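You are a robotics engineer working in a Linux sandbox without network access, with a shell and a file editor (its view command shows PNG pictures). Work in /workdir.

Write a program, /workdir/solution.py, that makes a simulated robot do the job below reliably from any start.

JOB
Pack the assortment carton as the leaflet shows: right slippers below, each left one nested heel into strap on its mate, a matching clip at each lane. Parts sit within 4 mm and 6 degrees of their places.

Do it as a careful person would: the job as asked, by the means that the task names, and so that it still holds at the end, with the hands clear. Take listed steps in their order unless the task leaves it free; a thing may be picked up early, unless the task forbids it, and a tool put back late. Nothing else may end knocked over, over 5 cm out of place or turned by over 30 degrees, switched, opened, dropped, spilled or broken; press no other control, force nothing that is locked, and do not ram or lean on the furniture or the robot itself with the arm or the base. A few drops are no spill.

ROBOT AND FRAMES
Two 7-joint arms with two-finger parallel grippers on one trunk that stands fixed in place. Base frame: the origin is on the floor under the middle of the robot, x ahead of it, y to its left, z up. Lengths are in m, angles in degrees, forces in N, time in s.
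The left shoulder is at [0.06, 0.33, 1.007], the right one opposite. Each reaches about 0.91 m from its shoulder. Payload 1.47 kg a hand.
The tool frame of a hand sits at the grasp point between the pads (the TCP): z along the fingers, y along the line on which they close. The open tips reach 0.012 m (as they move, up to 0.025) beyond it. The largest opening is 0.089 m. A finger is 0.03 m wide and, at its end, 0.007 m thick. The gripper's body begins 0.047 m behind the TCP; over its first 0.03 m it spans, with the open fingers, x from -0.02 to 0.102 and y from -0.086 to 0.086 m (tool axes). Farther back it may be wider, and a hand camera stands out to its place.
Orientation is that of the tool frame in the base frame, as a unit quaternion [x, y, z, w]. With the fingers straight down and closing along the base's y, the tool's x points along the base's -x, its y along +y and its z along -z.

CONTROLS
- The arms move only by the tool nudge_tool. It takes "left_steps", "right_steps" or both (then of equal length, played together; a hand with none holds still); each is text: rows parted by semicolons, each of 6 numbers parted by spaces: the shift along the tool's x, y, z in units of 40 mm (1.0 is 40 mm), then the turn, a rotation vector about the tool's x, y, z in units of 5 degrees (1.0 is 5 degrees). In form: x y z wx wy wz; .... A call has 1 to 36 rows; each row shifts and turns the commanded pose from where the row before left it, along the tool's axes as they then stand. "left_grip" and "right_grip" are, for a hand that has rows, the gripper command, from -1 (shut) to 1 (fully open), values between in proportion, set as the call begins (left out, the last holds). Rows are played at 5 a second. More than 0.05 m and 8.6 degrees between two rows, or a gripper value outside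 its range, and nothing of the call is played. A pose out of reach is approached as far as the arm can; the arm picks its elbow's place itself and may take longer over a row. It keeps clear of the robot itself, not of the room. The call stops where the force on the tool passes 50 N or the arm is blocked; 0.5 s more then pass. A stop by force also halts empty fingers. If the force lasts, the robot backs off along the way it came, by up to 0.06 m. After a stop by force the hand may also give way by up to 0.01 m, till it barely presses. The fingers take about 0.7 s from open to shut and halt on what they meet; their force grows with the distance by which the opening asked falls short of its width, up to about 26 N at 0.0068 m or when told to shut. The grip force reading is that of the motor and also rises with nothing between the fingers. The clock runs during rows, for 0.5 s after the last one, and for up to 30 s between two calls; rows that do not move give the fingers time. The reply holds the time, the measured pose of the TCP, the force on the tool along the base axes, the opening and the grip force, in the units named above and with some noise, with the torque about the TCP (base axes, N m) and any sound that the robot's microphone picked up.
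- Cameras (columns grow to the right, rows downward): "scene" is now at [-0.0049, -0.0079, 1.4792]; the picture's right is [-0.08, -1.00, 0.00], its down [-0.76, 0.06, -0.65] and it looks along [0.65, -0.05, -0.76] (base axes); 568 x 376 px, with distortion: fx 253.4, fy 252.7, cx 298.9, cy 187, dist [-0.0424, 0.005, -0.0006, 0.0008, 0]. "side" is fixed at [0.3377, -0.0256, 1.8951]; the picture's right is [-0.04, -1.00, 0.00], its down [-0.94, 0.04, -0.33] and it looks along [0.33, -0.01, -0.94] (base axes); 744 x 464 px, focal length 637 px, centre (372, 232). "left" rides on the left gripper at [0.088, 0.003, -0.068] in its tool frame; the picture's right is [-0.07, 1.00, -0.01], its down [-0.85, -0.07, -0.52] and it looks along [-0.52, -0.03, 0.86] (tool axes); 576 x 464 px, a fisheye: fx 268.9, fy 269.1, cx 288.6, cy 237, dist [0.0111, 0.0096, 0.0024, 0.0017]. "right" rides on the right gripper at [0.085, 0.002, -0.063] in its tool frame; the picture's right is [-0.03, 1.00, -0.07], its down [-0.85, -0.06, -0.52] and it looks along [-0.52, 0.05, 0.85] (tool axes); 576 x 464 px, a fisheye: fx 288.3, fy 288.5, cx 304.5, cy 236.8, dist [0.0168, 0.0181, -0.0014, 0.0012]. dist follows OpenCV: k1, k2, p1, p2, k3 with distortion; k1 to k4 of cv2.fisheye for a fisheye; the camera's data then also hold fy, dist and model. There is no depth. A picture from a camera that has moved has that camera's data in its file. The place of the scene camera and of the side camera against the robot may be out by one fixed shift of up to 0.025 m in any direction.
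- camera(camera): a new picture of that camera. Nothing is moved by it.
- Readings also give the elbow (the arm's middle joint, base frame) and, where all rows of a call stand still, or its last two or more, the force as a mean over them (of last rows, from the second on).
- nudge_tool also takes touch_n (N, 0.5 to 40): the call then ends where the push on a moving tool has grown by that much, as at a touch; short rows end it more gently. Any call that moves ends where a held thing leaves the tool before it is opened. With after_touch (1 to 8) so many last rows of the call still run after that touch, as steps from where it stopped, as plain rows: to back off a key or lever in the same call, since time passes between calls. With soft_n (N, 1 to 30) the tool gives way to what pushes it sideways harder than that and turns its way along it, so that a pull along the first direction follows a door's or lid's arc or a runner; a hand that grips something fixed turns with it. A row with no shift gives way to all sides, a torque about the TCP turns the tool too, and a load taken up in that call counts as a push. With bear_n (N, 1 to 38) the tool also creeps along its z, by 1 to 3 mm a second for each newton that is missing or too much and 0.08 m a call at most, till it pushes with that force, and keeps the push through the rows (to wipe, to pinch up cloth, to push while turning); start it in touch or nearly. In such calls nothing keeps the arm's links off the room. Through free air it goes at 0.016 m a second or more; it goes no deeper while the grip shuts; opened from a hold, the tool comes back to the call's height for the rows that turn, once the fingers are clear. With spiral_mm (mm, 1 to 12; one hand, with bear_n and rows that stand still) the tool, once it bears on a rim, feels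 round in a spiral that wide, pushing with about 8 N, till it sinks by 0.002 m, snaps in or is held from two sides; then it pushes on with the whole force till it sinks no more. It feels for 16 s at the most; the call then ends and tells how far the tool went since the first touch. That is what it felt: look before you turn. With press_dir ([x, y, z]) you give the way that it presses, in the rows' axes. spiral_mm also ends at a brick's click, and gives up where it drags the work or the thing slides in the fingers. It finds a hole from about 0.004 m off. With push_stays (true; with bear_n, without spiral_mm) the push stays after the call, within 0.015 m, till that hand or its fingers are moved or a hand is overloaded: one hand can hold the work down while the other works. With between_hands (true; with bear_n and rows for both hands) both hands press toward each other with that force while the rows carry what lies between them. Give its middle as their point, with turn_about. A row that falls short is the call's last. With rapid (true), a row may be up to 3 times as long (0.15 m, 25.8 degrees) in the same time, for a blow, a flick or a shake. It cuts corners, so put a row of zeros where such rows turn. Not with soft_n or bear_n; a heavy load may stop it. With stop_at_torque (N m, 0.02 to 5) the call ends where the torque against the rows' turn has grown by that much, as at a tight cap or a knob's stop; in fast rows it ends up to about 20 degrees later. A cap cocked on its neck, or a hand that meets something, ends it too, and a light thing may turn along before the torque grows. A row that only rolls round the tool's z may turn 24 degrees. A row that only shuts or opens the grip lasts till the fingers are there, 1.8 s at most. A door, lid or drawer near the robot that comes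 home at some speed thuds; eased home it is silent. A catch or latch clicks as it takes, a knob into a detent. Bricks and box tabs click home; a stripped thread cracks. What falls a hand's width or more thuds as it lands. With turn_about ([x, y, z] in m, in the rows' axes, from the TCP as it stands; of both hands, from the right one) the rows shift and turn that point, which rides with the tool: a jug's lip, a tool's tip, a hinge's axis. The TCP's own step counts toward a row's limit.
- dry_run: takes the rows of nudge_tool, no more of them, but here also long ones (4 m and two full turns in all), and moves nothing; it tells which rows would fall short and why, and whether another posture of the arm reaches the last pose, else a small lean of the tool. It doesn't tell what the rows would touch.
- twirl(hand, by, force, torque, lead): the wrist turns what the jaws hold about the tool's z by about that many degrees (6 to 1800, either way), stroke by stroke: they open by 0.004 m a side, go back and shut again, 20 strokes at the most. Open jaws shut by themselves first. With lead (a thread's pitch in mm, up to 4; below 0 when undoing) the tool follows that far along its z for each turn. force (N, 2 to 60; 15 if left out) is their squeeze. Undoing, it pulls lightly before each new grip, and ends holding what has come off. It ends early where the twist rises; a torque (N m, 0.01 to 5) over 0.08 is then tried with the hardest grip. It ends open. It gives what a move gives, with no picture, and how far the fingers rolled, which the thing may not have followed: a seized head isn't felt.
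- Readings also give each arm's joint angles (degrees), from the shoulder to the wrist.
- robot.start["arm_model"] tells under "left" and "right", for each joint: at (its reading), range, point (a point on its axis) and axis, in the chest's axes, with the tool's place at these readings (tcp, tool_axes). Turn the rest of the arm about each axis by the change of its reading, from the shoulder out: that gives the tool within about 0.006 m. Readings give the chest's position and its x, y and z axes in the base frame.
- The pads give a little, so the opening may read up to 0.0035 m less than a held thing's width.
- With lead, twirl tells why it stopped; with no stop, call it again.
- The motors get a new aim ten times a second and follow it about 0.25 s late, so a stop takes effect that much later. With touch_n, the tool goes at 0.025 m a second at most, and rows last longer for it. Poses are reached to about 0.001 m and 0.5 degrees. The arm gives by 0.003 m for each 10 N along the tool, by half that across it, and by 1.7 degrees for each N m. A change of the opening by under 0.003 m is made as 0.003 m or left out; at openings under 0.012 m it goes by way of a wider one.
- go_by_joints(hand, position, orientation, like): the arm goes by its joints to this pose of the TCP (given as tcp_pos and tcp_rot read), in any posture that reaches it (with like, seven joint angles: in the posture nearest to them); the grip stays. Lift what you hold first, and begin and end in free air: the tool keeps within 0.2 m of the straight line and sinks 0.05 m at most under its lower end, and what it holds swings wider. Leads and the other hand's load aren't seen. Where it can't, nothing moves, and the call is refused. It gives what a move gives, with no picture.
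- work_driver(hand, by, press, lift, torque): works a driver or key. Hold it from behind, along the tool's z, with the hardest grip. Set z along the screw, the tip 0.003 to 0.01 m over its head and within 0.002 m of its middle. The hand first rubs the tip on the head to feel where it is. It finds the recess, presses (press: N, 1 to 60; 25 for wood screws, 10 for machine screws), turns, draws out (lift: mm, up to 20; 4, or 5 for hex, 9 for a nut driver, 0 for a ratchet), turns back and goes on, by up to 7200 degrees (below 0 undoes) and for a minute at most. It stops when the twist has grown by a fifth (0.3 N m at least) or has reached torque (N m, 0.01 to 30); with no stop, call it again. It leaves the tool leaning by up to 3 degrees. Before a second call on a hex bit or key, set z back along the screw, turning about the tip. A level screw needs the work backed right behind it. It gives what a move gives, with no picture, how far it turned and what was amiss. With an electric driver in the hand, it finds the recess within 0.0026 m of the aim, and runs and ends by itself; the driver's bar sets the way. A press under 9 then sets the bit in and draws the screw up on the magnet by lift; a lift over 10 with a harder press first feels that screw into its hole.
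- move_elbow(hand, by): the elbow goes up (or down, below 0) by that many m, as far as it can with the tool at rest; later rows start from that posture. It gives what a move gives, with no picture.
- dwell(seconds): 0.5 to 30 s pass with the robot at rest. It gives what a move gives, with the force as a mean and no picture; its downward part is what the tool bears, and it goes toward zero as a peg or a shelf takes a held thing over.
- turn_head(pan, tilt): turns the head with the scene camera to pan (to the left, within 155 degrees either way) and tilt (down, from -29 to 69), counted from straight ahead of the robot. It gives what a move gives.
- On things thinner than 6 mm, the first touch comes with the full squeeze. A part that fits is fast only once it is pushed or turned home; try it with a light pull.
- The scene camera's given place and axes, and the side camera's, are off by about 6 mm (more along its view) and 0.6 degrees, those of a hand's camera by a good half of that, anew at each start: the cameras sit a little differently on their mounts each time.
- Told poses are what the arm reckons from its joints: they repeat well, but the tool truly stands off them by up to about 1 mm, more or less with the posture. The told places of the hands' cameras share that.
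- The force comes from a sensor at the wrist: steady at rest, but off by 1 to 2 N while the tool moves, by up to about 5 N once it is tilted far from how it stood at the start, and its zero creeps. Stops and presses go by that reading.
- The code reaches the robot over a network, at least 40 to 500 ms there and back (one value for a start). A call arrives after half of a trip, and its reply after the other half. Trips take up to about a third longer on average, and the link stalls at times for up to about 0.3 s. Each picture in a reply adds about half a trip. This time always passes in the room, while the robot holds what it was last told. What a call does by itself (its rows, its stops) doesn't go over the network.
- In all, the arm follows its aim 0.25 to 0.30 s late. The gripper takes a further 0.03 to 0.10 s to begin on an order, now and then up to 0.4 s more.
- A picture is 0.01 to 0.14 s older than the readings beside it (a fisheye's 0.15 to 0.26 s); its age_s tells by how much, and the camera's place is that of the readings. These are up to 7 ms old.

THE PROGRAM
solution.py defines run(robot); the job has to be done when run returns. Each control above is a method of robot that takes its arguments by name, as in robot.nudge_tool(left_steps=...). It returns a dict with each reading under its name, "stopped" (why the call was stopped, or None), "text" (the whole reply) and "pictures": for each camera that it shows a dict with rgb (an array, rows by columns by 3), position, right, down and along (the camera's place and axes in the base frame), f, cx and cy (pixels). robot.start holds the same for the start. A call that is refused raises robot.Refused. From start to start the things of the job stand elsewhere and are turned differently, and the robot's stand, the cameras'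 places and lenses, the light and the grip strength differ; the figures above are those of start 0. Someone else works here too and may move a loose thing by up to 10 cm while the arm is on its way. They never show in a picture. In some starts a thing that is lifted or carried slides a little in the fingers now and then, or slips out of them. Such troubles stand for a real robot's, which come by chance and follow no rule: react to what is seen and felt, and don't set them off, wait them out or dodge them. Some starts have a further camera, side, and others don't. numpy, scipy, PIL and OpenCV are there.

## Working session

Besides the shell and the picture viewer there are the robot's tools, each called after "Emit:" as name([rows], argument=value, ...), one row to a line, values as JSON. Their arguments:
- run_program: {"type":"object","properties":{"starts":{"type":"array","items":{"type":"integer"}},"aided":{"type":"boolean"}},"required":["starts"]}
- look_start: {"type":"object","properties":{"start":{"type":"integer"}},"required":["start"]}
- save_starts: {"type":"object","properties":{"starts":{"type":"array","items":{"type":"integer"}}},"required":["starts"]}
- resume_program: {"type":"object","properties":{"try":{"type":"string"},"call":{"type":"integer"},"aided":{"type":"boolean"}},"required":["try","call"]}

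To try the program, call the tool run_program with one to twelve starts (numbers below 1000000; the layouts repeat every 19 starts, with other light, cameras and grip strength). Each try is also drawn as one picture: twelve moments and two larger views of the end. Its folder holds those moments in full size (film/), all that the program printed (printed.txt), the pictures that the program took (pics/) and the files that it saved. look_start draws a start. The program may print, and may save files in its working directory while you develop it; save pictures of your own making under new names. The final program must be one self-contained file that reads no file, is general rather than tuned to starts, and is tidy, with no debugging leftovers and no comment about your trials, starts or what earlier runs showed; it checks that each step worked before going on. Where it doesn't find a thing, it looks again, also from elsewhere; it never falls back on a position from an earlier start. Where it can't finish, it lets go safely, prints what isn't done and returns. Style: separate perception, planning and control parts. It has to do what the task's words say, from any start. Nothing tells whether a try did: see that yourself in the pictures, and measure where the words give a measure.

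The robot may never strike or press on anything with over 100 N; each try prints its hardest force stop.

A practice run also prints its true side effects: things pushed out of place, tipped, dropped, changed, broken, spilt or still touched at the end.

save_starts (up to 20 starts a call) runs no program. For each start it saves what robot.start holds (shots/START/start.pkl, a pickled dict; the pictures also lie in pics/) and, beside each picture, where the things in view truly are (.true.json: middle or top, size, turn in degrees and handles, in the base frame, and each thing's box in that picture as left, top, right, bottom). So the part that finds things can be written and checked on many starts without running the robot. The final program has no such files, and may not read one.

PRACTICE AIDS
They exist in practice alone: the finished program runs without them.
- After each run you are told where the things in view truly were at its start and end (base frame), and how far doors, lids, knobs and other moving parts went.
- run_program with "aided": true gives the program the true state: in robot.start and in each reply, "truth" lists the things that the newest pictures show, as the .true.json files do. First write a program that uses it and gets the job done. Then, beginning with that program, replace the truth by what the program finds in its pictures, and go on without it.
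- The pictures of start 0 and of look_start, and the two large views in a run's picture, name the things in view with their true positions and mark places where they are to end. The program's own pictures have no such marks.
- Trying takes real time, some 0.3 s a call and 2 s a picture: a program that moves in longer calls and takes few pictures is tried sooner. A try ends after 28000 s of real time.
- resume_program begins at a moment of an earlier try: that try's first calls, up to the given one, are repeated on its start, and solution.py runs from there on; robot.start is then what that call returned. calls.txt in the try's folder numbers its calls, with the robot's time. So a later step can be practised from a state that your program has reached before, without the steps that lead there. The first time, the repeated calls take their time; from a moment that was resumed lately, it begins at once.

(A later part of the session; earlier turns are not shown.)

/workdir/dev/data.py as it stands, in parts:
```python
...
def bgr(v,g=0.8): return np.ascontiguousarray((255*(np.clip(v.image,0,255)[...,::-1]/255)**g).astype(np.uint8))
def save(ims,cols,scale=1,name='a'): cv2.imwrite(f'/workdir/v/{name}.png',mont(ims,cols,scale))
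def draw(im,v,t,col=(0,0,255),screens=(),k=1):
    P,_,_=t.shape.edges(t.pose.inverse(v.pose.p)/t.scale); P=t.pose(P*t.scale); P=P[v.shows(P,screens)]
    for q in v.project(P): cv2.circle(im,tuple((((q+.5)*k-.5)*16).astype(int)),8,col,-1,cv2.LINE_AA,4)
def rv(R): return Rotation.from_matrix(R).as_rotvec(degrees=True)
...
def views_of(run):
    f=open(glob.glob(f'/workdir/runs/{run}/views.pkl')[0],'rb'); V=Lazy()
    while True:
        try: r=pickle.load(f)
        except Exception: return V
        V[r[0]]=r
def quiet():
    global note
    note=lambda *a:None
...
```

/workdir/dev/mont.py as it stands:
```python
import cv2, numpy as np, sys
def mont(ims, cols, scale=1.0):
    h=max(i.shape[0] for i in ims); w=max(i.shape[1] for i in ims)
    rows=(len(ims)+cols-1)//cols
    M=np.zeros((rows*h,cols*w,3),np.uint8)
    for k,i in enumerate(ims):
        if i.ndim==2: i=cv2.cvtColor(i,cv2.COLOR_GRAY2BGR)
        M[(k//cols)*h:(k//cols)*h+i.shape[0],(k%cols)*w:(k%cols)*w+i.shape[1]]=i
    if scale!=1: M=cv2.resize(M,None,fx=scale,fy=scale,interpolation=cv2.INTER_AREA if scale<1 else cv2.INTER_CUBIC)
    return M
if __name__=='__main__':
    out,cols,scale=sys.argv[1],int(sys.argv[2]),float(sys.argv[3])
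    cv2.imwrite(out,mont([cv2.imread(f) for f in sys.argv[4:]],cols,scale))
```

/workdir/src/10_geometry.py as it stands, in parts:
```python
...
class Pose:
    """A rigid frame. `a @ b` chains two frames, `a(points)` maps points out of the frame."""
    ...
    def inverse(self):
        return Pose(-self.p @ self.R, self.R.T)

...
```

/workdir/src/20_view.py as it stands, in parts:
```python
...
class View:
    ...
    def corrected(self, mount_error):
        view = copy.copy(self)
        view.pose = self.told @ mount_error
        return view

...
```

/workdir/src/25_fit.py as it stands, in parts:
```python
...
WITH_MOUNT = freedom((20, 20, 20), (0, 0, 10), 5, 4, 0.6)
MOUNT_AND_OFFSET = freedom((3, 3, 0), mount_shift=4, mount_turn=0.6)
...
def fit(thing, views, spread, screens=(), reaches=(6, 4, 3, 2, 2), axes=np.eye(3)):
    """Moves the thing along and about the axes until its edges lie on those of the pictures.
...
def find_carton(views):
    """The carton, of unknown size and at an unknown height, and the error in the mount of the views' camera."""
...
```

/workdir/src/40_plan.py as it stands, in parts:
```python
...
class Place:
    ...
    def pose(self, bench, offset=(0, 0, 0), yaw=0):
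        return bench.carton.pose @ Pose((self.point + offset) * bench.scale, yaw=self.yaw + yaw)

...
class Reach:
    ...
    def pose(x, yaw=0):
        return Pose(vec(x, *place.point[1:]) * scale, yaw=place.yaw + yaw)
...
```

```bash
cd /workdir; sed -n 1,330p src/70_job.py
```

```text
class Packer:
    """Does the job, one part after the other, looking before and after each move."""

    def __init__(self, robot):
        self.arms = [Arm(robot, 'right'), Arm(robot, 'left')]
        self.places = packing_list()
        self.bench = None
        self.tries, self.mishaps, self.touch_ups = (collections.Counter() for _ in range(3))
        self.due = []  # the places of the steps that have been begun

    # ---- getting about

    @property
    def cruise(self):
        """A height of the TCP at which an upright load clears the carton."""
        return self.bench.table + 155 if self.bench else 930

    def fly(self, arm, pose, grip=None):
        for other in self.arms:
            if other is not arm and not other.load:
                self.park(other)
        arm.fly(pose, self.cruise, grip)

    def park(self, arm):
        if np.linalg.norm(arm.pose.p - arm.rest.p) > 20:
            arm.fly(arm.rest, self.cruise)

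    def straighten(self, arm):
        if arm.wound_up:
            with contextlib.suppress(Trouble):
                self.park(arm)
                arm.unwind(arm.rest)

    def rise(self, arm, by, **options):
        arm.go(arm.reach.nearest(arm.pose.shifted(Z * by)), **options)

    def nearest_arm(self, point):
        return min(self.arms, key=lambda arm: np.linalg.norm(point - arm.reach.shoulder))

    # ---- looking

    def look_at(self, arm, target, distance, heading, lean):
        """Looks from the distance, or from farther off if the hand needs the room."""
        for farther in range(0, 150, 15):
            pose = arm.viewpoint(target, distance + farther, heading, lean)
            if not (self.bench and self.bench.leaflet) or clearance(self.bench, pose, WIDE) > 25:
                break
        self.fly(arm, pose, WIDE)
        return arm.look()

    def look_round(self, target, distance, sides, slant):
        """Views of the target from these bearings, each slanting off the vertical."""
        arm, views = self.nearest_arm(target), []
        self.straighten(arm)
        azimuth = arm.reach.azimuth(target)
        for side in sorted(wrap(vec(*sides) - azimuth)):
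            heading = azimuth + np.clip(side, -90, 90)
            lean = 31 * toward(heading) - slant * toward(azimuth + side)
            views.append(self.look_at(arm, target, distance, heading, lean[:2]))
        return views

    def circle(self, arm, target):
        """Views of the target with the hand turned and leaning in many ways."""
        return [self.look_at(arm, target, distance, heading - 15 * arm.sign, (ahead, aside * arm.sign))
                for heading, ahead, aside, distance in ((80, 15, 0, 290), (40, 25, -20, 260), (0, 50, 0, 280),
                                                        (0, 31, 0, 320), (-40, 25, 15, 260), (-80, 15, 0, 290))]

    def calibrate(self):
        """Finds the carton, and by it how each hand's camera sits on its mount and how it tints the pictures."""
        aims, found = [vec(700, y, 800) for y in (-30, 120, -180)], []
        for arm in self.arms:
            for aim in aims:
                views = self.circle(arm, aim)
                carton, mount_error = find_carton(views)
                note('found', carton.pose.p, '%.2f %.4f %.2f' % (carton.pose.yaw, carton.scale, carton.match))  #dev
                if carton.match > 0.55:
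                    break
            else:
                raise Trouble('the carton was not found')
            found.append((carton, [view.corrected(mount_error) for view in views]))
            aims.insert(0, carton.at(0, 0, CARTON_SIZE[2]))
        *point, yaw, scale = np.mean([np.r_[carton.pose.p, carton.pose.yaw, carton.scale] for carton, _ in found], 0)
        self.bench = Bench(Thing(CARTON, Pose(point, yaw=yaw), scale))
        for arm, (_, views) in zip(self.arms, found):
            carton, views = fit(self.bench.carton, views, MOUNT_AND_OFFSET, reaches=(3, 2, 2))
            arm.correct(self.bench.carton.pose.p - carton.pose.p, views[0].told.inverse @ views[0].pose)
            arm.cast = np.median(tints_of(carton, views, carton.boxes()), 0)

    def read_leaflet(self):
        views = []
        for arm, y, distance in itertools.product(self.arms, (-100, 50, -220), (290, 350)):
            target = self.bench.carton.at(225, y + distance - 320, 85)
            views.append(self.look_at(arm, target, distance, 0, (55, 0)))
            if self.bench.take_leaflet(views):
                return
        raise Trouble('the leaflet could not be read')

    def survey(self, area, attempt=0):
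        """Finds the parts on one side of the carton. Each further attempt looks from elsewhere."""
        arm, middle = self.arms[area > 0], self.bench.carton.pose.p
        dx, dy = ((0, 0), (-50, 50), (50, -40), (0, 110))[attempt % 4]
        views = [self.look_at(arm, middle + (x + dx, area * (y + dy), 0), 310, 0, (lean, 0))
                 for x, y, lean in ((90, 260, 31), (90, 420, 31), (-80, 420, 22), (-80, 260, 22))]
        low, high = sorted((middle[1] + area * 120, middle[1] + area * 620))
        self.bench.take_stock(views, area, (middle[0] - 240, low), (middle[0] + 320, high))
        note('survey', area, *['\n    %s %.2f %s %s' % (name(p), p.match, p.pose.p.round(), versus(p, *views)) for p in self.bench.parts if self.bench.area_of(p) == area])  #dev

    def foot_down(self, divider):
        """A lying divider, with its foot on the side where close looks at its ends show the corners cut off."""
        arm, evidence = self.nearest_arm(divider.middle), 0
        for end in (-1, 1):
            target = divider.at(end * (DIVIDER_SIZE[0] / 2 - 10), 0, DIVIDER_SIZE[2] / 2)
            evidence += chamfer_evidence(divider, self.look_at(arm, target, 85, 0, (31, 0)), self.bench.boxes())
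        return divider.rolled_over(X) if evidence < 0 else divider

    def search(self, guess, bearing_offset):
        """Looks for a missing part round the guessed place, then closely at what resembles it. Returns it, or None."""
        bench = self.bench
        guess = guess.moved(guess.pose.shifted(Z * min(0, bench.table + 66 - guess.middle[2])))
        views = self.look_round(np.r_[guess.middle[:2], bench.table + 20], 290, vec(0, 120, 240) + bearing_offset, 20)
        bench.review(guess, views)
        for likely in distinct(bench.candidates(guess, views, 190), 3, 50, 180):
            sides = likely.pose.yaw + vec(0, 90, 180, 270)
            slant = 55 if guess.shape is CLIP and bench.area_of(likely) else 30
            closer = self.look_round(likely.middle, 150 + 0.3 * guess.shape.size.max(), sides, slant)
            for thing in distinct(bench.candidates(likely, closer, 90), 3):
                if part := bench.confirmed(thing, closer):
                    return self.foot_down(part) if part.shape is DIVIDER and part.pose.tilt > 50 else part
        return None

    def recover(self, part, attempt):
        """Searches for a missing part where it was last known to be, and from there on over the whole table."""
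        grid = [part.moved(Pose(self.bench.carton.at(x, y, 0))) for x in (-95, 95) for y in range(-475, 476, 190)]
        grid.sort(key=lambda guess: np.linalg.norm(guess.middle - part.middle))
        found = next(filter(None, (self.search(guess, 40 * attempt) for guess in [part] + grid)), None)
        self.bench.missing.remove(part)
        self.bench.parts += [found] if found else []
        return found

    def look_into_carton(self, arm, x, y, aside=0):
        views = [self.look_at(arm, self.bench.carton.at(x, y, 40), distance, self.bench.carton.pose.yaw, lean)
                 for distance, lean in ((220, (11, aside * arm.sign)), (235, (37, -aside * arm.sign)))]
        self.bench.track_carton(views, 3)
        return views

    def follow(self, part, views, radius=3):
        if not self.bench.track(part, views, radius):
            raise Trouble('the part is not where it should be')

    # ---- taking and letting go

    def take(self, arm, part, grasp):
        """Closes the fingers on the part, after a last look at it."""
        def before_part(by):
            hand = part.pose @ grasp.local
            return arm.reach.nearest(hand.shifted(way_out(hand) * by))
        for _ in range(3):
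            expected = part.pose.p
            self.fly(arm, before_part(110), WIDE)
            self.follow(part, [arm.look()])
            if np.linalg.norm(part.pose.p - expected) < 8:
                break
        hand = part.pose @ grasp.local
        if arm.reach.slack(hand) < 2:
            raise Trouble('the part is out of reach')
        arm.go(before_part(65), grip=grasp.entry, settle=3)
        if arm.feel(hand, 4) > 3.5:
            self.bench.blocked.append(hand)
            raise Trouble('the fingers met something on their way down')
        if grasp.shut:
            arm.grip(grasp.width)
        arm.grip(grasp.shut)
        note('grip', 'w%.1f/%.0f' % (arm.opening, arm.squeeze), arm.joints.round(), 'twist %.0f slack %.0f' % (arm.reach.twist(hand), arm.reach.slack(hand)))  #dev
        if not arm.holds(grasp):
            self.bench.blocked.append(hand)
            arm.grip(grasp.entry)
            raise Trouble('the fingers did not find the part')
        lag = arm.pose.inverse(hand.p) * (1, 0, 1)
        arm.load, arm.held, arm.grasp, arm.taken_at = part, grasp.local.inverse.shifted(lag), grasp, hand

    def check_load(self, arm):
        """Looks at the carton below the load and, if the load is a slipper, at how it has sagged or slid."""
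        view, load = arm.look(), arm.load
        load.pose = view.hand @ arm.held
        note('load', name(load), 'w%.1f/%.0f' % (arm.opening, arm.squeeze), 'assumed', versus(load, view), 'own t%.0f' % load.pose.tilt)  #dev
        if load.shape in SLIPPERS:
            found = fit_held(load, view, arm.grasp.width)
            note(' seen m%.2f' % found.match, (found.middle - load.middle) @ load.pose.R, rv(load.pose.R.T @ found.pose.R), versus(found, view), 'own t%.0f' % found.pose.tilt)  #dev
            if found.match > SEEN:
                load.pose, arm.held = found.pose, view.hand.inverse @ found.pose
        self.bench.track_carton([view])

    def hover(self, arm, goal, height):
        """Lifts the load and brings it over its goal, with its origin at this height above the table."""
        self.rise(arm, 70, step=12)
        hand = self.bench.carton.pose @ goal.shifted(Z * (height - goal.p[2])) @ arm.held.inverse
        self.fly(arm, arm.reach.nearest(hand))
        self.check_load(arm)

    def bring(self, arm, pose, force, step=4):
        """Feels the load's way to the pose. Returns how far it stayed short."""
        return arm.feel(arm.reach.eased(pose @ arm.held.inverse), force, step)

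    def release(self, arm, pose, opening=None):
        """Lets go of the load, which should then rest at the pose."""
        arm.load.pose, arm.load = pose, None
        if arm.grasp.shut:
            arm.grip(arm.grasp.width - 3)
        arm.grip(opening or arm.grasp.entry)

    def withdraw(self, arm, by=65):
        """Takes the open fingers up and off a part, along their pads."""
        arm.go(arm.reach.nearest(arm.pose.shifted(way_out(arm.pose) * by)), step=12)

    def lower(self, arm, pose):
        """Lowers the load until it is at the pose or rests on something not far above it."""
        self.bring(arm, pose.shifted(Z * (arm.load.pose.p[2] - pose.p[2] - 8)), 4)
        if self.bring(arm, pose, 4) > (10 if arm.load.shape in SLIPPERS else 35):
            raise Trouble('the part met something on its way down')

    def put_back(self, arm):
        """Returns the load to where it was taken."""
        if arm.wound_up and arm.load.lowest > self.bench.table + CARTON_SIZE[2]:
            arm.unwind(arm.reach.nearest(Pose(arm.pose.p + Z * 130, hand_rotation(0))))
        self.fly(arm, arm.reach.nearest(arm.taken_at.shifted(Z * 75)))
        arm.feel(arm.taken_at, 5)
        self.release(arm, arm.taken_at @ arm.grasp.local.inverse)
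        self.withdraw(arm)

    def shift(self, arm, place, goal):
        """Slides the load a little way over what it rests on, or presses it home."""
        pose, soft = self.bench.carton.pose @ goal, arm.load.shape in SLIPPERS
        self.bring(arm, pose.shifted(Z * (2 if soft else 0)), 6 if soft else 25, 3)
        self.bring(arm, pose.shifted(Z * (1 if soft else -6)), 4 if soft else 35, 2)
        self.release(arm, pose)
        self.withdraw(arm)

    def lay_aside(self, arm, place, goal):
        """Lays the load on the table. As it may topple there, it has to be found anew."""
        part, pose = arm.load, self.bench.carton.pose @ goal
        self.hover(arm, goal, goal.p[2] + 60)
        self.bring(arm, pose, 3)
        self.release(arm, pose)
        self.withdraw(arm)
        self.bench.mislay(part)

    def rake(self, arm, part, press, goal):
        """Draws the part along under the shut fingers. As it may lag or swing, it has to be found anew."""
        self.fly(arm, arm.reach.nearest((part.pose @ press.local).shifted(Z * 110)), WIDE)
        self.follow(part, [arm.look()])
        hand = part.pose @ press.local
        arm.go(arm.reach.nearest(hand.shifted(Z * 65)), grip=0, settle=3)
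        if arm.feel(hand.shifted(-Z * 12), 3) < 20:
            arm.wipe((self.bench.carton.pose @ goal @ press.local).shifted(arm.pose.p - hand.p), 4)
        else:
            self.bench.blocked.append(hand)
        self.rise(arm, 70)
        self.bench.mislay(part)

    def unnest(self, arm, place, goal):
        """Draws a left slipper out from under its mate's strap and lays it aside."""
        self.bring(arm, arm.load.pose @ Pose((0, 14, 2)), 4)
        self.lay_aside(arm, place, goal)

    def hand_over(self, arm, goal, onward):
        """Holds the load out, and lets go of it once the other hand has it."""
        self.hover(arm, goal, goal.p[2])
        self.take(onward.arm, arm.load, onward.grasp)
        onward.arm.taken_at = self.bench.carton.pose @ onward.goal @ onward.grasp.local
        self.release(arm, arm.load.pose)
        self.withdraw(arm)
        self.park(arm)

    # ---- the leaflet's steps

    def put_end_piece(self, arm, place, goal):
        """It is as long as the carton is wide, so it goes in askew and is turned square in a loose grip."""
        bench = self.bench
        self.hover(arm, goal, 90)
        self.lower(arm, bench.carton.pose @ goal)
        square = bench.carton.pose @ Pose(goal.p, yaw=place.yaw)
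        self.release(arm, square, arm.opening + 4.5)
        arm.feel(square @ arm.grasp.local, 8)
        arm.grip(0)
        arm.grip(arm.grasp.entry)
        self.withdraw(arm)

    def pull_end_piece(self, arm, part, place):
        """Pulls it to the near wall between open fingers, low down so that it stays upright."""
        bench, frame = self.bench, self.bench.carton.pose
        floor, half = FLOOR * bench.scale, END_PIECE_SIZE[1] * bench.scale / 2

        def pulling(x):
            return frame @ at_tips(vec(x + half + 15, 0, floor + 3), hand_rotation(0), 70)
        start = pulling(frame.inverse(part.pose.p)[0] + 8)
        self.fly(arm, arm.reach.nearest(start.shifted(Z * 85)), 70)
        if arm.feel(start, 4) < 4:
            arm.feel(pulling(place.point[0] * bench.scale - 3), 5)
            part.pose = place.pose(bench)
        arm.go(arm.pose.shifted(frame.R @ X * 8))
        self.rise(arm, 80)

    def push_end_piece(self, arm, part, place):
        """Pushes it to the far wall, low down: most of the way between open fingers, the rest with shut ones."""
        bench, frame = self.bench, self.bench.carton.pose
        floor, half = FLOOR * bench.scale, END_PIECE_SIZE[1] * bench.scale / 2
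        now, end = frame.inverse(part.pose.p)[0], place.point[0] * bench.scale

        def pushing(x, lean, opening=0):
            """The upper edge of the lower fingertip, or of both shut tips, touches the piece."""
            edge = vec(x - half, 0, floor + 1.5 + (7 if opening else 14) * sin(lean))
            tips = edge + vec(cos(lean), 0, sin(lean)) * (opening / 2 if opening else -7)
            return frame @ at_tips(tips, hand_rotation(-90 * arm.sign, (lean, 0)), opening)
        lean = next((a for a in range(15, 45, 2) if arm.reach.covers(pushing(end + 4, a))), 45)
        cage = 2 * half * cos(lean) + END_PIECE_SIZE[2] * sin(lean) + 7
        if now < end - 50:
            start = pushing(now - 4, 0 if arm.reach.covers(pushing(now, 0, cage).shifted(Z * 75)) else 10, cage)
            self.fly(arm, start.shifted(Z * 75), cage)
            if arm.feel(start, 4) > 3:
                raise Trouble('the fingers met something on their way down')
            arm.feel(pushing(now + 15, lean, cage), 5)
            now = end + 2 * half - (cage + 13) * cos(lean) - 3
            arm.feel(pushing(now, lean, cage), 5)
            part.pose = place.pose(bench, ((now - end) / bench.scale, 0, 0))
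            arm.go(arm.pose @ Pose(-Z * 55), step=10)
            arm.grip(0)
        else:
            self.fly(arm, pushing(now - 6, lean) @ Pose(-Z * 100), 0)
```

```bash
cd /workdir; sed -n 331,640p src/70_job.py
```

```text
        arm.feel(pushing(now - 6, lean) @ Pose(-Z * 45), 4)
        if arm.feel(pushing(now - 6, lean), 4) < 3:
            arm.feel(pushing(end + 3, lean), 5)
            part.pose = place.pose(bench)
        arm.go(arm.pose @ Pose(-Z * 30), step=10)
        self.rise(arm, 80)

    def put_divider(self, arm, place, goal):
        bench = self.bench
        self.hover(arm, goal, 85)
        for along in (0, 3, -3, 6, -6, 10, -10):
            pose = bench.carton.pose @ goal.shifted(X * along)
            self.bring(arm, pose.shifted(Z * (75 if along == 0 else 62)), 6)
            if self.bring(arm, pose, 7, 3) < 33:
                break
        else:
            raise Trouble('the divider did not go into its grooves')
        self.bring(arm, pose.shifted(-Z * 4), 15, 2)
        self.release(arm, bench.carton.pose @ goal)
        self.withdraw(arm, 50)

    def put_slipper(self, arm, place, goal):
        self.hover(arm, goal, 88)
        self.lower(arm, self.bench.carton.pose @ goal)
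        self.release(arm, self.bench.carton.pose @ toe_up(goal, -goal.tilt))
        self.withdraw(arm)

    def push_slipper(self, arm, part, place):
        """Pushes a right slipper along its lane by its strap's rear edge, steering it with two fingers by sight."""
        bench, edge = self.bench, vec(-0.7, STRAP_REAR * self.bench.scale, 29)

        def pushing(lean):
            behind = (15 - (44 * bench.scale - edge[2]) * sin(lean)) / cos(lean)
            return at_tips(edge - Y * behind, hand_rotation(90, (0, lean)), 14)
        run_up = part.pose @ Pose(-Y * 12)
        contact = next((pushing(lean) for lean in range(20, 40, 2)
                        if all(arm.reach.covers(pose @ pushing(lean)) for pose in (run_up, place.pose(bench)))),
                       pushing(40))
        self.fly(arm, arm.reach.nearest((run_up @ contact).shifted(Z * 70)), 14)
        if arm.feel(run_up @ contact, 4) > 4:
            raise Trouble('the fingers met something on their way down')
        arm.feel(part.pose @ contact, 4)
        drift = Pose()
        for back in (32, 14, 4):
            if (place.point - bench.local(part.pose.p))[0] > back + 4:
                aim = part.pose = place.pose(bench, (-back, 0, 0))
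                arm.feel(aim @ drift.inverse @ contact, 5)
                if bench.track(part, [arm.look()]):
                    drift = drift @ aim.inverse @ part.pose
                    drift = Pose(np.clip(drift.p, -2.5, 2.5) * (1, 1, 0), yaw=np.clip(drift.yaw, -6, 6))
                    note(' drift', (aim.inverse @ part.pose).p[:2], '%.1f' % (aim.inverse @ part.pose).yaw, drift.p[:2], '%.1f' % drift.yaw)  #dev
        part.pose = place.pose(bench, (0, -0.4, 0), -1.2)  # its mate's heel will turn it the other way
        arm.feel(part.pose @ drift.inverse @ contact, 5)
        arm.go(arm.pose.shifted(-12 * part.pose.R[:, 1]), step=6)
        self.rise(arm, 70)

    def pull_slipper(self, arm, part, place):
        """Pulls a right slipper back by its strap's front edge, so that it can be pushed anew."""
        bench = self.bench
        contact = at_tips(vec(0, STRAP_FRONT, 22) * bench.scale + (0, 15, 7.5), hand_rotation(90, (0, 30)), 20)
        room = 35 * bench.scale - 29.5 - (bench.local(part.pose.p) - place.point)[0]
        start = arm.reach.eased(part.pose @ Pose(Y * min(3, room)) @ contact)
        self.fly(arm, arm.reach.nearest((start @ Pose(-Z * 32)).shifted(Z * 40)), 20)
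        arm.feel(start @ Pose(-Z * 32), 4)
        if arm.feel(start, 4) > 10:
            raise Trouble('the fingers met something on their way down')
        part.pose = place.pose(bench, (-48, 0, 0))
        arm.feel(place.pose(bench, (-50, 0, 0), -3) @ contact, 5)
        self.rise(arm, 70)

    def nest_slipper(self, arm, place, goal):
        """Heel down it passes behind its mate's strap and slides under it. Once it lies, a light pinch centres it."""
        def tipped(back, up, angle):
            return toe_up(place.pose(self.bench, (-back, 0, up) - SPRING_BACK), angle)
        self.hover(arm, goal.shifted(-X * 15), 88)
        self.bring(arm, tipped(15, 48, 10), 4)
        for step in ((15, 3, 10), (10, 0, 10), (0, 0, 4), (0, 0.5, 0.5)):
            if self.bring(arm, tipped(*step), 4, 3) > 4:
                self.bring(arm, tipped(20, 6, 10), 4)
                raise Trouble('the slipper met something on its way in')
        self.release(arm, place.pose(self.bench), arm.grasp.width + 5)
        arm.grip(arm.grasp.width - 2)
        arm.grip(arm.grasp.entry)
        self.withdraw(arm)

    def put_clip(self, arm, place, goal):
        bench = self.bench
        route = clip_route(bench, arm.load, goal)
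        arm.go(*(arm.reach.nearest(pose @ arm.held.inverse) for pose in route), step=22, settle=3)
        self.check_load(arm)
        for across in (0, 1.5, -1.5, 3, -3):
            pose = bench.carton.pose @ goal.shifted(X * across)
            self.bring(arm, pose.shifted(Z * 26), 6)
            if self.bring(arm, pose.shifted(-Z * 4), 16, 2) < 16:
                break
        else:
            raise Trouble('the clip did not go over the wall')
        self.release(arm, bench.carton.pose @ goal)
        self.withdraw(arm, 50)

    # ---- the job

    def part_for(self, place):
        """The part for this place: the nearest that is in no other place. One that lies fallen on the table waits."""
        bench = self.bench
        free = [part for part in bench.parts if place.takes(part)
                and not any(other.holds(bench, part, ROUGHLY) for other in self.places if other is not place)]
        return min(free, default=None,
                   key=lambda part: (part.pose.tilt > 15 and bench.area_of(part) != 0, place.error(bench, part)[0]))

    def cover_of(self, place):
        """The left slipper that lies over a right slipper's place, or None."""
        upper = [other for other in self.places if other.shape is LEFT_SLIPPER and other.lane == place.lane]
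        covered = place.shape is RIGHT_SLIPPER and upper[0].filled(self.bench, ROUGHLY)
        return self.part_for(upper[0]) if covered else None

    def options(self, place, part):
        """Carries for the part, each with the way to end it, in the order of preference."""
        bench, arms = self.bench, self.arms
        put = {END_PIECE: self.put_end_piece, DIVIDER: self.put_divider, RIGHT_SLIPPER: self.put_slipper,
               LEFT_SLIPPER: self.nest_slipper, CLIP: self.put_clip}[part.shape]
        if not place.takes(part):
            yield righting_carry(bench, arms, part, -3), self.unnest
            return
        if place.holds(bench, part, ROUGHLY) or part.shape is RIGHT_SLIPPER and in_line(bench, part, place):
            grasps = grasps_for(part, pitches=(13, 9, 5, 0))
            yield best_carry(bench, arms, part, grasps, seats(bench, part, place), 0, limit=90), self.shift
        yield direct_carry(bench, arms, part, place), put
        if part.shape in SLIPPERS:
            yield staging_carry(bench, arms, part, place), self.put_slipper
            if bench.area_of(part) and part.pose.tilt < 5:
                yield raking_carry(bench, arms, part, grasps_for(part) + grasps_for(part, TOE_SPAN)), None
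        elif part.shape.lit:
            yield handover_carry(bench, arms, part, place), put
        yield righting_carry(bench, arms, part, 0), self.lay_aside
        yield raking_carry(bench, arms, part, [*pinches_for(bench, part), *grasps_for(part)]), None
        yield righting_carry(bench, arms, part, -3), self.lay_aside

    def carry(self, place, part):
        """Carries the part to its place or a stage toward it. Returns the arm that had it last."""
        bench = self.bench
        carry, put = next((option for option in self.options(place, part) if option[0]), (None, None))
        if not carry:
            bench.blocked.clear()
            raise Trouble('no hand can take the part')
        note('carry', carry.arm.side, put.__name__ if put else 'rake', 'HANDOVER' * bool(carry.onward), 'lean %.0f' % carry.grasp.lean, 'w%.0f gcost %.0f cost %.0f' % (carry.grasp.width, carry.grasp.cost, carry.cost), carry.goal.p.round(), round(carry.goal.yaw), 't%.0f' % carry.goal.tilt)  #dev
        if not put:
            self.rake(carry.arm, part, carry.grasp, carry.goal)
            return carry.arm
        self.take(carry.arm, part, carry.grasp)
        if carry.onward:
            self.hand_over(carry.arm, carry.goal, carry.onward)
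            carry = carry.onward
        try:
            put(carry.arm, place, carry.goal)
        finally:
            if carry.arm.load:
                bench.blocked.append(bench.carton.pose @ carry.goal @ carry.grasp.local)
        return carry.arm

    def advance(self, place, part):
        """Does the next thing that brings the part to its place, and looks at the outcome."""
        bench = self.bench
        arm = self.nearest_arm(place.pose(bench).p)
        self.touch_ups[place] += place.holds(bench, part, ROUGHLY)
        if wants_pull(bench, part, place):
            self.pull_slipper(arm, part, place)
        elif not wants_push(bench, part, place):
            arm = self.carry(place, part)
        elif part.shape is END_PIECE:
            (self.push_end_piece if place.point[0] > 0 else self.pull_end_piece)(arm, part, place)
        else:
            self.push_slipper(arm, part, place)
        if part in bench.parts and not bench.area_of(part):
            self.check(arm, place, part)

    def check(self, arm, place, part):
        """Looks at a part in the carton, and at its mate, which it may have moved."""
        bench = self.bench
        x, y, _ = bench.local(part.pose.p)
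        views = self.look_into_carton(arm, 0.5 * x, y)
        for mate in bench.parts:
            if {mate.shape, part.shape} == set(SLIPPERS) and mate.lane == part.lane and not bench.area_of(mate):
                bench.track(part, views, 5)
                bench.track(mate, views, 5)
                note('mate', bench.local(mate.pose.p) - place.point * (-1, 1, 1), '%.1f' % wrap(mate.pose.yaw - place.pose(bench).yaw, 180))  #dev
        self.follow(part, views, 5)
        note('at', bench.local(part.pose.p) - place.point, '%.1f' % wrap(part.pose.yaw - place.pose(bench).yaw, part.shape.period))  #dev

    def inspect(self):
        """Looks over everything in the carton. What is not seen where it should be counts as missing."""
        bench = self.bench
        for arm in self.arms:
            views = self.look_into_carton(arm, -30, arm.sign * LANE_PITCH, 12)
            for part in bench.parts[:]:
                if not bench.area_of(part) and arm.sign * bench.local(part.pose.p)[1] > -10 * arm.sign:
                    if part.shape.lit: note('present', name(part), '%.2f' % match_of(part, views, bench.boxes(part)))  #dev
                    unmoved = part.shape.lit and match_of(part, views, bench.boxes(part)) > 0.25
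                    if not unmoved and not bench.track(part, views):
                        bench.mislay(part)

    def free_hands(self):
        """Gets both hands empty and up."""
        for arm in self.arms:
            for _ in range(3):
                try:
                    if arm.load:
                        self.put_back(arm)
                    elif arm.pose.p[2] < self.cruise - 30:
                        self.withdraw(arm)
                    break
                except Trouble:
                    note('TROUBLE again', __import__('sys').exc_info()[1])  #dev
                    continue

    def look_for(self, place):
        """Searches for a part that has gone missing. If none has, but the place has no part, takes stock anew."""
        bench, attempt = self.bench, self.mishaps[place]
        if lost := next(filter(place.takes, bench.missing), None):
            self.mishaps[place] += 3 * (not self.recover(lost, attempt))
            return
        for area in (-1, 1):
            self.survey(area, self.tries[place])
        if not self.part_for(place):
            bench.missing.append(Thing(place.shape, place.pose(bench), bench.scale, lane=place.lane))

    def work_on(self, place):
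        """Takes one step toward filling the place. After a mishap, the part has to be found anew."""
        for arm in self.arms:
            self.straighten(arm)
        part = None if any(map(place.takes, self.bench.missing)) else self.cover_of(place) or self.part_for(place)
        self.tries[place] += 1
        try:
            if part:
                self.advance(place, part)
            else:
                self.look_for(place)
        except Trouble:
            note('TROUBLE', __import__('sys').exc_info()[1])  #dev
            self.mishaps[place] += 1
            self.free_hands()
            self.bench.mislay(part)

    def done(self, place):
        """Whether the place is filled. The more often it has been touched up, the less neatness will do."""
        tolerances = (NEATLY, WELL_ENOUGH, WELL_ENOUGH, AS_ASKED, AS_ASKED, AS_ASKED, ROUGHLY)
        if not place.filled(self.bench, tolerances[min(self.touch_ups[place], len(tolerances) - 1)]):
            return False
        self.touch_ups[place] = max(self.touch_ups[place], 1)
        return True

    def next_place(self):
        """A place of the first unfinished step. One that keeps failing gives way to the others of its step."""
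        unfilled = [place for place in self.due if not self.done(place)]
        step = [place for place in unfilled if place.shape is unfilled[0].shape]
        place = min(step, key=lambda place: self.mishaps[place] // 5, default=None)
        if place and (self.tries[place] >= 36 or self.mishaps[place] >= 9):
            raise Trouble(f'the {place.name} could not be brought into its place')
        return place

    def do_step(self, shape):
        """Fills the places for one kind of part. After a mishap, and after the last step, all is looked over."""
        self.due += [place for place in self.places if place.shape is shape]
        for _ in range(3):
            mishaps = sum(self.mishaps.values())
            while place := self.next_place():
                note('==', place.name); snapshot(self)  #dev
                self.work_on(place)
            if shape is CLIP or sum(self.mishaps.values()) > mishaps:
                note('== inspect'); snapshot(self)  #dev
                self.inspect()
            if not self.next_place():
                break

    def prepare(self):
        for arm in self.arms:
            arm.unwind(arm.rest)
        self.calibrate()
        self.read_leaflet()
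        self.survey(-1)
        self.survey(1)

    def pack(self):
        for shape in dict.fromkeys(place.shape for place in self.places):
            self.do_step(shape)

    def leave(self):
        """Takes the hands clear of the work and tells what is not done."""
        self.free_hands()
        for arm in self.arms:
            with contextlib.suppress(Trouble):
                self.park(arm)
        undone = [place.name for place in self.places if not (self.bench and place.filled(self.bench, AS_ASKED))]
        print(f'Not in place: {", ".join(undone)}.' if undone else 'The carton is packed.')


def run(robot):
    robot = Spy(robot)  #dev
    packer = Packer(robot)
    try:
        packer.prepare()
        packer.pack()
    except Trouble as trouble:
        print(f'Stopped: {trouble}.')
    packer.leave()
    verdict(packer)  #dev
```

```bash
cd /workdir; ./seg 033_start140 0 60 170 | head -70; echo ....; ./seg 033_start145 0 60 170 | head -40
```

```text
20|36 found [681.8 -55.5 735.1] -3.31 1.0274 0.88
33|67 found [682.1 -55.5 734.9] -3.27 1.0216 0.84
46|96 survey -1
piece 0.76 [648 -288 735] T[0.6 0.2 0.5] y-0.6 t0
piece 0.73 [683 -249 735] T[0.9 -0.1 0.5] y0.1 t0
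right-pink 0.79 [855 -492 735] T[0.2 -0.4 0.4] y0.3 t0
right-white 0.72 [637 -462 735] T[0.4 -1.3 0.4] y0.5 t0
left-green 0.70 [722 -479 735] T[-0.4 -1 0.4] y-0.1 t0
left-pink 0.67 [525 -490 735] T[0.7 -1 0.4] y-0.3 t0
clip-pink 0.73 [711 -376 735] T[-0 -0.6 0.2] y-0.6 t0
clip-white 0.72 [670 -334 735] -
clip-green 0.71 [846 -315 735] T[0.4 -0.6 0.2] y0.0 t0
clip-blue 0.65 [516 -351 735] T[-0.3 -0.3 0.2] y0.9 t0
55|121 survey 1
divider 0.83 [714 207 740] T[0.5 0.3 -0.4] y-0.4 t0
divider 0.72 [709 180 740] T[0.6 0.2 -0.3] y-0.4 t0
divider 0.71 [704 153 740] T[-0.1 0.2 -0.3] y-0.4 t0
right-green 0.77 [906 341 735] T[346 -47.7 0.4] y-6.7 t0
left-white 0.74 [667 342 735] T[0.5 -1.6 0.4] y-0.8 t0
left-blue 0.69 [763 351 735] T[0.7 -1.6 0.4] y0.0 t0
55|121 == far end piece
55|121 carry right put_end_piece lean 0 w16 gcost 5 cost 26 [36 0 4] -65 t0
58|140 track piece 0.89 [0.8 0.2 -0 ] t0 T[0 -0.3 0.5] y0.1 t0
....
20|33 found [701.3 40.5 742.5] 3.22 0.9945 0.93
33|62 found [699.1 40.5 747.7] 2.51 0.9714 0.75
47|92 survey -1
piece 0.51 [727 -217 745] T[-0 0.8 -1.7] y0.3 t0
piece 0.46 [687 -181 745] T[-0.1 1.6 -1.7] y1.2 t0
right-green 0.60 [889 -333 745] T[2 0.9 -1.7] y0.6 t0
right-blue 0.53 [673 -378 745] T[-1.9 0 -1.7] y0.5 t0
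right-pink 0.50 [589 -376 745] T[-1.1 -0.1 -1.7] y0.7 t0
left-blue 0.50 [771 -368 745] T[2.5 -0.8 -1.7] y0.1 t0
clip-green 0.50 [621 -279 745] T[-0.6 0.6 -1.4] y-0.2 t0
clip-white 0.50 [673 -263 745] -
clip-pink 0.48 [891 -188 745] T[-1.1 -3.4 -1.3] y-4.0 t0
56|115 survey 1
divider 0.70 [630 275 745] T[-2.5 -2.2 2.7] y0.9 t0
divider 0.61 [652 248 745] T[-2.1 -2.8 2.8] y0.9 t0
divider 0.58 [653 222 745] T[-0.5 -3.3 2.8] y0.9 t0
right-white 0.58 [642 406 745] T[1.6 -3.9 -1.7] y1.2 t0
left-pink 0.58 [544 434 745] T[1.1 -3 -1.7] y0.9 t0
left-green 0.56 [835 446 745] T[-0.8 -7.6 -1.7] y0.7 t0
left-white 0.53 [747 410 745] T[0.5 -5.7 -1.7] y0.3 t0
56|115 == far end piece
56|115 carry right put_end_piece lean 0 w15 gcost 0 cost 34 [-39 0 4] -65 t0
59|133 track piece 0.91 [-0.3 0.9 -0 ] t0 T[0.2 0.7 -1.7] y1.1 t0
```

```bash
cd /workdir; cat dev/t20.py; cat dev/t17.py; cat dev/data.py; cat dev/show.py; ls runs/033_start145/pics | head -40
```

```text
from data import *
quiet()
for d in sorted(glob.glob('/workdir/runs/032*')):
    run=d.split('/')[-1]; V=views_of(run); b=bench_of(run,60); ks=sorted(V)
    for side,kk in (('right',ks[:6]),('left',ks[6:12])):
        vs=[V[k] for k in kk]
        c1,w1=fit(b.carton,vs,WITH_MOUNT,reaches=(6,5,4,3,3,2,2))
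        c2,w2=fit(b.carton,w1,MOUNT_ONLY,reaches=(3,2,2))
        c3,w3=fit(b.carton,w1,freedom((3,3,0),(0,0,.5),0,4,.6),reaches=(3,2,2))
        print(run[9:],side,*['| %.2f %s %s'%(c.match,(w[0].told.inverse@w[0].pose).p.round(1),rv((w[0].told.inverse@w[0].pose).R).round(2)) for c,w in ((c1,w1),(c2,w2),(c3,w3))],(c3.pose.p-b.carton.pose.p).round(1))
"""surveys on recorded runs"""
from data import *
import re
quiet()
for d in sorted(glob.glob('/workdir/runs/'+sys.argv[1])):
    run=d.split('/')[-1]
    try: L=open(d+'/log.txt').read(); V=views_of(run); b=bench_of(run,70)
    except Exception as e: continue
    ns=[int(m) for m in re.findall(r'(\d+)\|\d+ survey',L)][:2]
    if len(ns)<2: continue
    b.parts=[]; b.spots=[]; b.fixtures=b.fixtures[:8]; middle=b.carton.pose.p; T=[]; t0=time.time()
    for n,area in zip(ns,(-1,1)):
        vs=[V[k] for k in [k for k in sorted(V) if k<=n][-4:]]; T+=[t for v in vs for t in v.truth or []]
        low, high = sorted((middle[1] + area * 120, middle[1] + area * 620))
        b.take_stock(vs, area, (middle[0] - 240, low), (middle[0] + 320, high))
    bad=[]
    for p in b.parts:
        t=true_of(p,T)
        if T and not (p.shape is CLIP and p.lane==3) and (t is None or np.linalg.norm(vec(*t['centre'])*1e3-p.middle)>6): bad.append(name(p))
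    print(run,len(b.parts),'truth' if T else '-',bad,[(p.lane,round(p.match,2)) for p in b.parts if p.shape is CLIP],'%.0fs'%(time.time()-t0),flush=True)
import sys,pickle,glob,json; sys.path.insert(0,'/workdir/dev')
from mont import mont
for f in sorted(glob.glob('/workdir/src/*.py')): exec(compile(open(f).read(),f,'exec'))
from lay import things
np.set_printoptions(suppress=True,linewidth=200,precision=2)
STARTS=[2,11,18,1,12,14,17]
def data(n):
    D=pickle.load(open(f'/workdir/runs/012_start{n}/data.pkl','rb'))
    return {k:[View(p,Pose(a,b),w) for p,a,b,w in v] for k,v in D.items()}
def bgr(v,g=0.8): return np.ascontiguousarray((255*(np.clip(v.image,0,255)[...,::-1]/255)**g).astype(np.uint8))
def save(ims,cols,scale=1,name='a'): cv2.imwrite(f'/workdir/v/{name}.png',mont(ims,cols,scale))
def draw(im,v,t,col=(0,0,255),screens=(),k=1):
    P,_,_=t.shape.edges(t.pose.inverse(v.pose.p)/t.scale); P=t.pose(P*t.scale); P=P[v.shows(P,screens)]
    for q in v.project(P): cv2.circle(im,tuple((((q+.5)*k-.5)*16).astype(int)),8,col,-1,cv2.LINE_AA,4)
def rv(R): return Rotation.from_matrix(R).as_rotvec(degrees=True)
def cal(n):
    C=pickle.load(open('/workdir/dev/cal.pkl','rb')); D=data(n)
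    return {s:Thing(CARTON,Pose(*C[n,s][:2]),C[n,s][2]) for s in ('left','right') if (n,s) in C},{k:[v.corrected(Pose(*C[n,k[0]][3:])) for v in V] for k,V in D.items() if (n,k[0]) in C}
def crop(v,ts,c=None,r=150,k=2,screens=(),g=.8):
    im=cv2.resize(bgr(v,g),None,fx=k,fy=k,interpolation=cv2.INTER_CUBIC)
    for t in ts: draw(im,v,t,k=k,screens=screens)
    q=v.project(ts[0].at(0,0,ts[0].shape.size[2]*.7) if c is None else c)*k
    return cv2.getRectSubPix(im,(int(2*r*k),int(2*r*k)),tuple(np.round(q)+.5))
NAMES={END_PIECE:'piece',DIVIDER:'divider',RIGHT_SLIPPER:'right-foot',LEFT_SLIPPER:'left-foot',CLIP:'clip'}
def judge(f,T):
    key='slipper' if 'foot' in NAMES[f.shape] else NAMES[f.shape]; c=f.at(0,0,f.shape.size[2]/2)
    t=min([t for t in T if key in t['name']],key=lambda t:np.linalg.norm(vec(*t['centre'])*1e3-c),default=None)
    if t is None or np.linalg.norm(vec(*t['centre'])*1e3-c)>25: return None,'?%.2f(%d,%d)'%(f.match,c[0],c[1])
    e=(c-vec(*t['centre'])*1e3)@f.pose.R
    return t,'%.2f[%.1f %.1f %.1f|%.1f]%s'%(f.match,*e,wrap(f.pose.yaw-t['yaw'],f.shape.period),'' if NAMES[f.shape] in t['name'] else 'FOOT')
exec(open('/workdir/dev/spy.py').read().replace("open('log.txt', 'w')","sys.stdout"))

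class Lazy(dict):
    def __getitem__(s,k):
        n,p,a,b,w,c,d,cast,truth,load=dict.__getitem__(s,k); p=dict(p)
        p['rgb']=cv2.imdecode(p['rgb'],1); v=View(p,Pose(a,b),w); v.cast,v.truth,v.number,v.load=cast,truth,n,load and thaw_thing(load); return v.corrected(Pose(c,d))
    def truth(s,k): return dict.__getitem__(s,k)[8] or []
def views_of(run):
    f=open(glob.glob(f'/workdir/runs/{run}/views.pkl')[0],'rb'); V=Lazy()
    while True:
        try: r=pickle.load(f)
        except Exception: return V
        V[r[0]]=r
def quiet():
    global note
    note=lambda *a:None
def bench_of(run,n):
    S=pickle.load(open(f'/workdir/runs/{run}/state.pkl','rb'))['snaps']; S=S[max(k for k in S if k<=n)]
    b=Bench(thaw_thing(S['carton'])); b.parts=[thaw_thing(f) for f in S['parts']]; b.lane_tints=S['tints'] if run>'026' else .75*S['tints']+.25*S['tints'].mean(0)+PRINT_SHIFT; p,R,lo,hi=S['leaflet']; b.leaflet=Box(Pose(p,R),lo,hi); thaw_more(b,S); return b
"""python dev/show.py 024_start107 141 143 [k=scale] : views by call number with the known things drawn"""
import sys; sys.path.insert(0,'/workdir/dev')
from data import *
run=sys.argv[1]; V=views_of(run); ims=[]; opt=dict(a.split('=') for a in sys.argv[2:] if '=' in a)
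for n in (int(a) for a in sys.argv[2:] if '=' not in a):
    n=max(k for k in V if k<=n); v=V[n]; im=bgr(v)
    if opt.get('d'):
        b=bench_of(run,n)
        for t in b.parts: draw(im,v,t,screens=b.boxes(t))
    cv2.putText(im,str(n),(5,20),0,0.6,(0,255,255),2); ims.append(im)
save(ims,int(opt.get('c',2)),float(opt.get('k',1)))
000_left.json
000_left.png
000_right.json
000_right.png
000_scene.json
000_scene.png
000_side.json
000_side.png
002_right.json
002_right.png
004_left.json
004_left.png
013_right.json
013_right.png
015_right.json
015_right.png
018_right.json
018_right.png
020_right.json
020_right.png
023_right.json
023_right.png
025_right.json
025_right.png
029_left.json
029_left.png
032_left.json
032_left.png
034_left.json
034_left.png
037_left.json
037_left.png
039_left.json
039_left.png
042_left.json
042_left.png
048_right.json
048_right.png
050_right.json
050_right.png
```

```bash
cd /workdir; cat > dev/t21.py <<'E'
from data import *
quiet()
run=sys.argv[1]; V=views_of(run); ks=sorted(V); ims=[]
cs=[]
for kk in (ks[:6],ks[6:12]):
    vs=[V[k].corrected(Pose()) for k in kk]
    c,m=find_carton(vs); cs.append(c)
    print(c.pose.p,c.pose.yaw,c.scale,c.match,m.p,rv(m.R))
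    if len(cs)==2:
        for v in vs:
            v=v.corrected(m); im=bgr(v); draw(im,v,c); ims.append(im)
        c1,w1=fit(cs[0],vs,MOUNT_AND_OFFSET,reaches=(6,5,4,3,3,2,2))
        print(c1.pose.p,c1.pose.yaw,c1.scale,c1.match,(w1[0].told.inverse@w1[0].pose).p,rv((w1[0].told.inverse@w1[0].pose).R))
        c1,w1=fit(c1,w1,WITH_MOUNT,reaches=(3,3,2,2))
        print(c1.pose.p,c1.pose.yaw,c1.scale,c1.match,(w1[0].told.inverse@w1[0].pose).p,rv((w1[0].told.inverse@w1[0].pose).R))
save(ims,3,0.8)
E
cd dev; python t21.py 033_start145; grep -h "found \[" ../runs/03[0-3]*/log.txt | awk '{print $NF}' | sort | uniq -c
```

```text
[701.3  40.5 742.5] 3.218294990700094 0.9946716470895396 0.9301118419225771 [-0.9 -0.6  5.5] [ 0.  -0.1  0.3]
[699.1  40.4 747.9] 2.4882801697488572 0.9721621808426525 0.7406595253247082 [1.3 4.6 1.5] [ 0.7 -0.1  0.6]
[700.1  40.4 742.5] 3.218294990700094 0.9946716470895396 0.6120126858958506 [ 2.3  1.5 -2. ] [ 0.3 -0.2 -0.1]
[699.2  40.5 747.5] 2.4931013534495357 0.9726357745558856 0.742233770455119 [1.8 4.4 1.7] [ 0.6 -0.2  0.6]
      1 0.67
      1 0.70
      1 0.73
      1 0.75
      3 0.77
      3 0.78
      2 0.79
      3 0.80
      3 0.81
      3 0.82
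      3 0.83
      5 0.84
      2 0.85
      5 0.86
     12 0.87
      4 0.88
      7 0.89
      4 0.90
      4 0.91
      2 0.92
      2 0.93
      1 0.94
```

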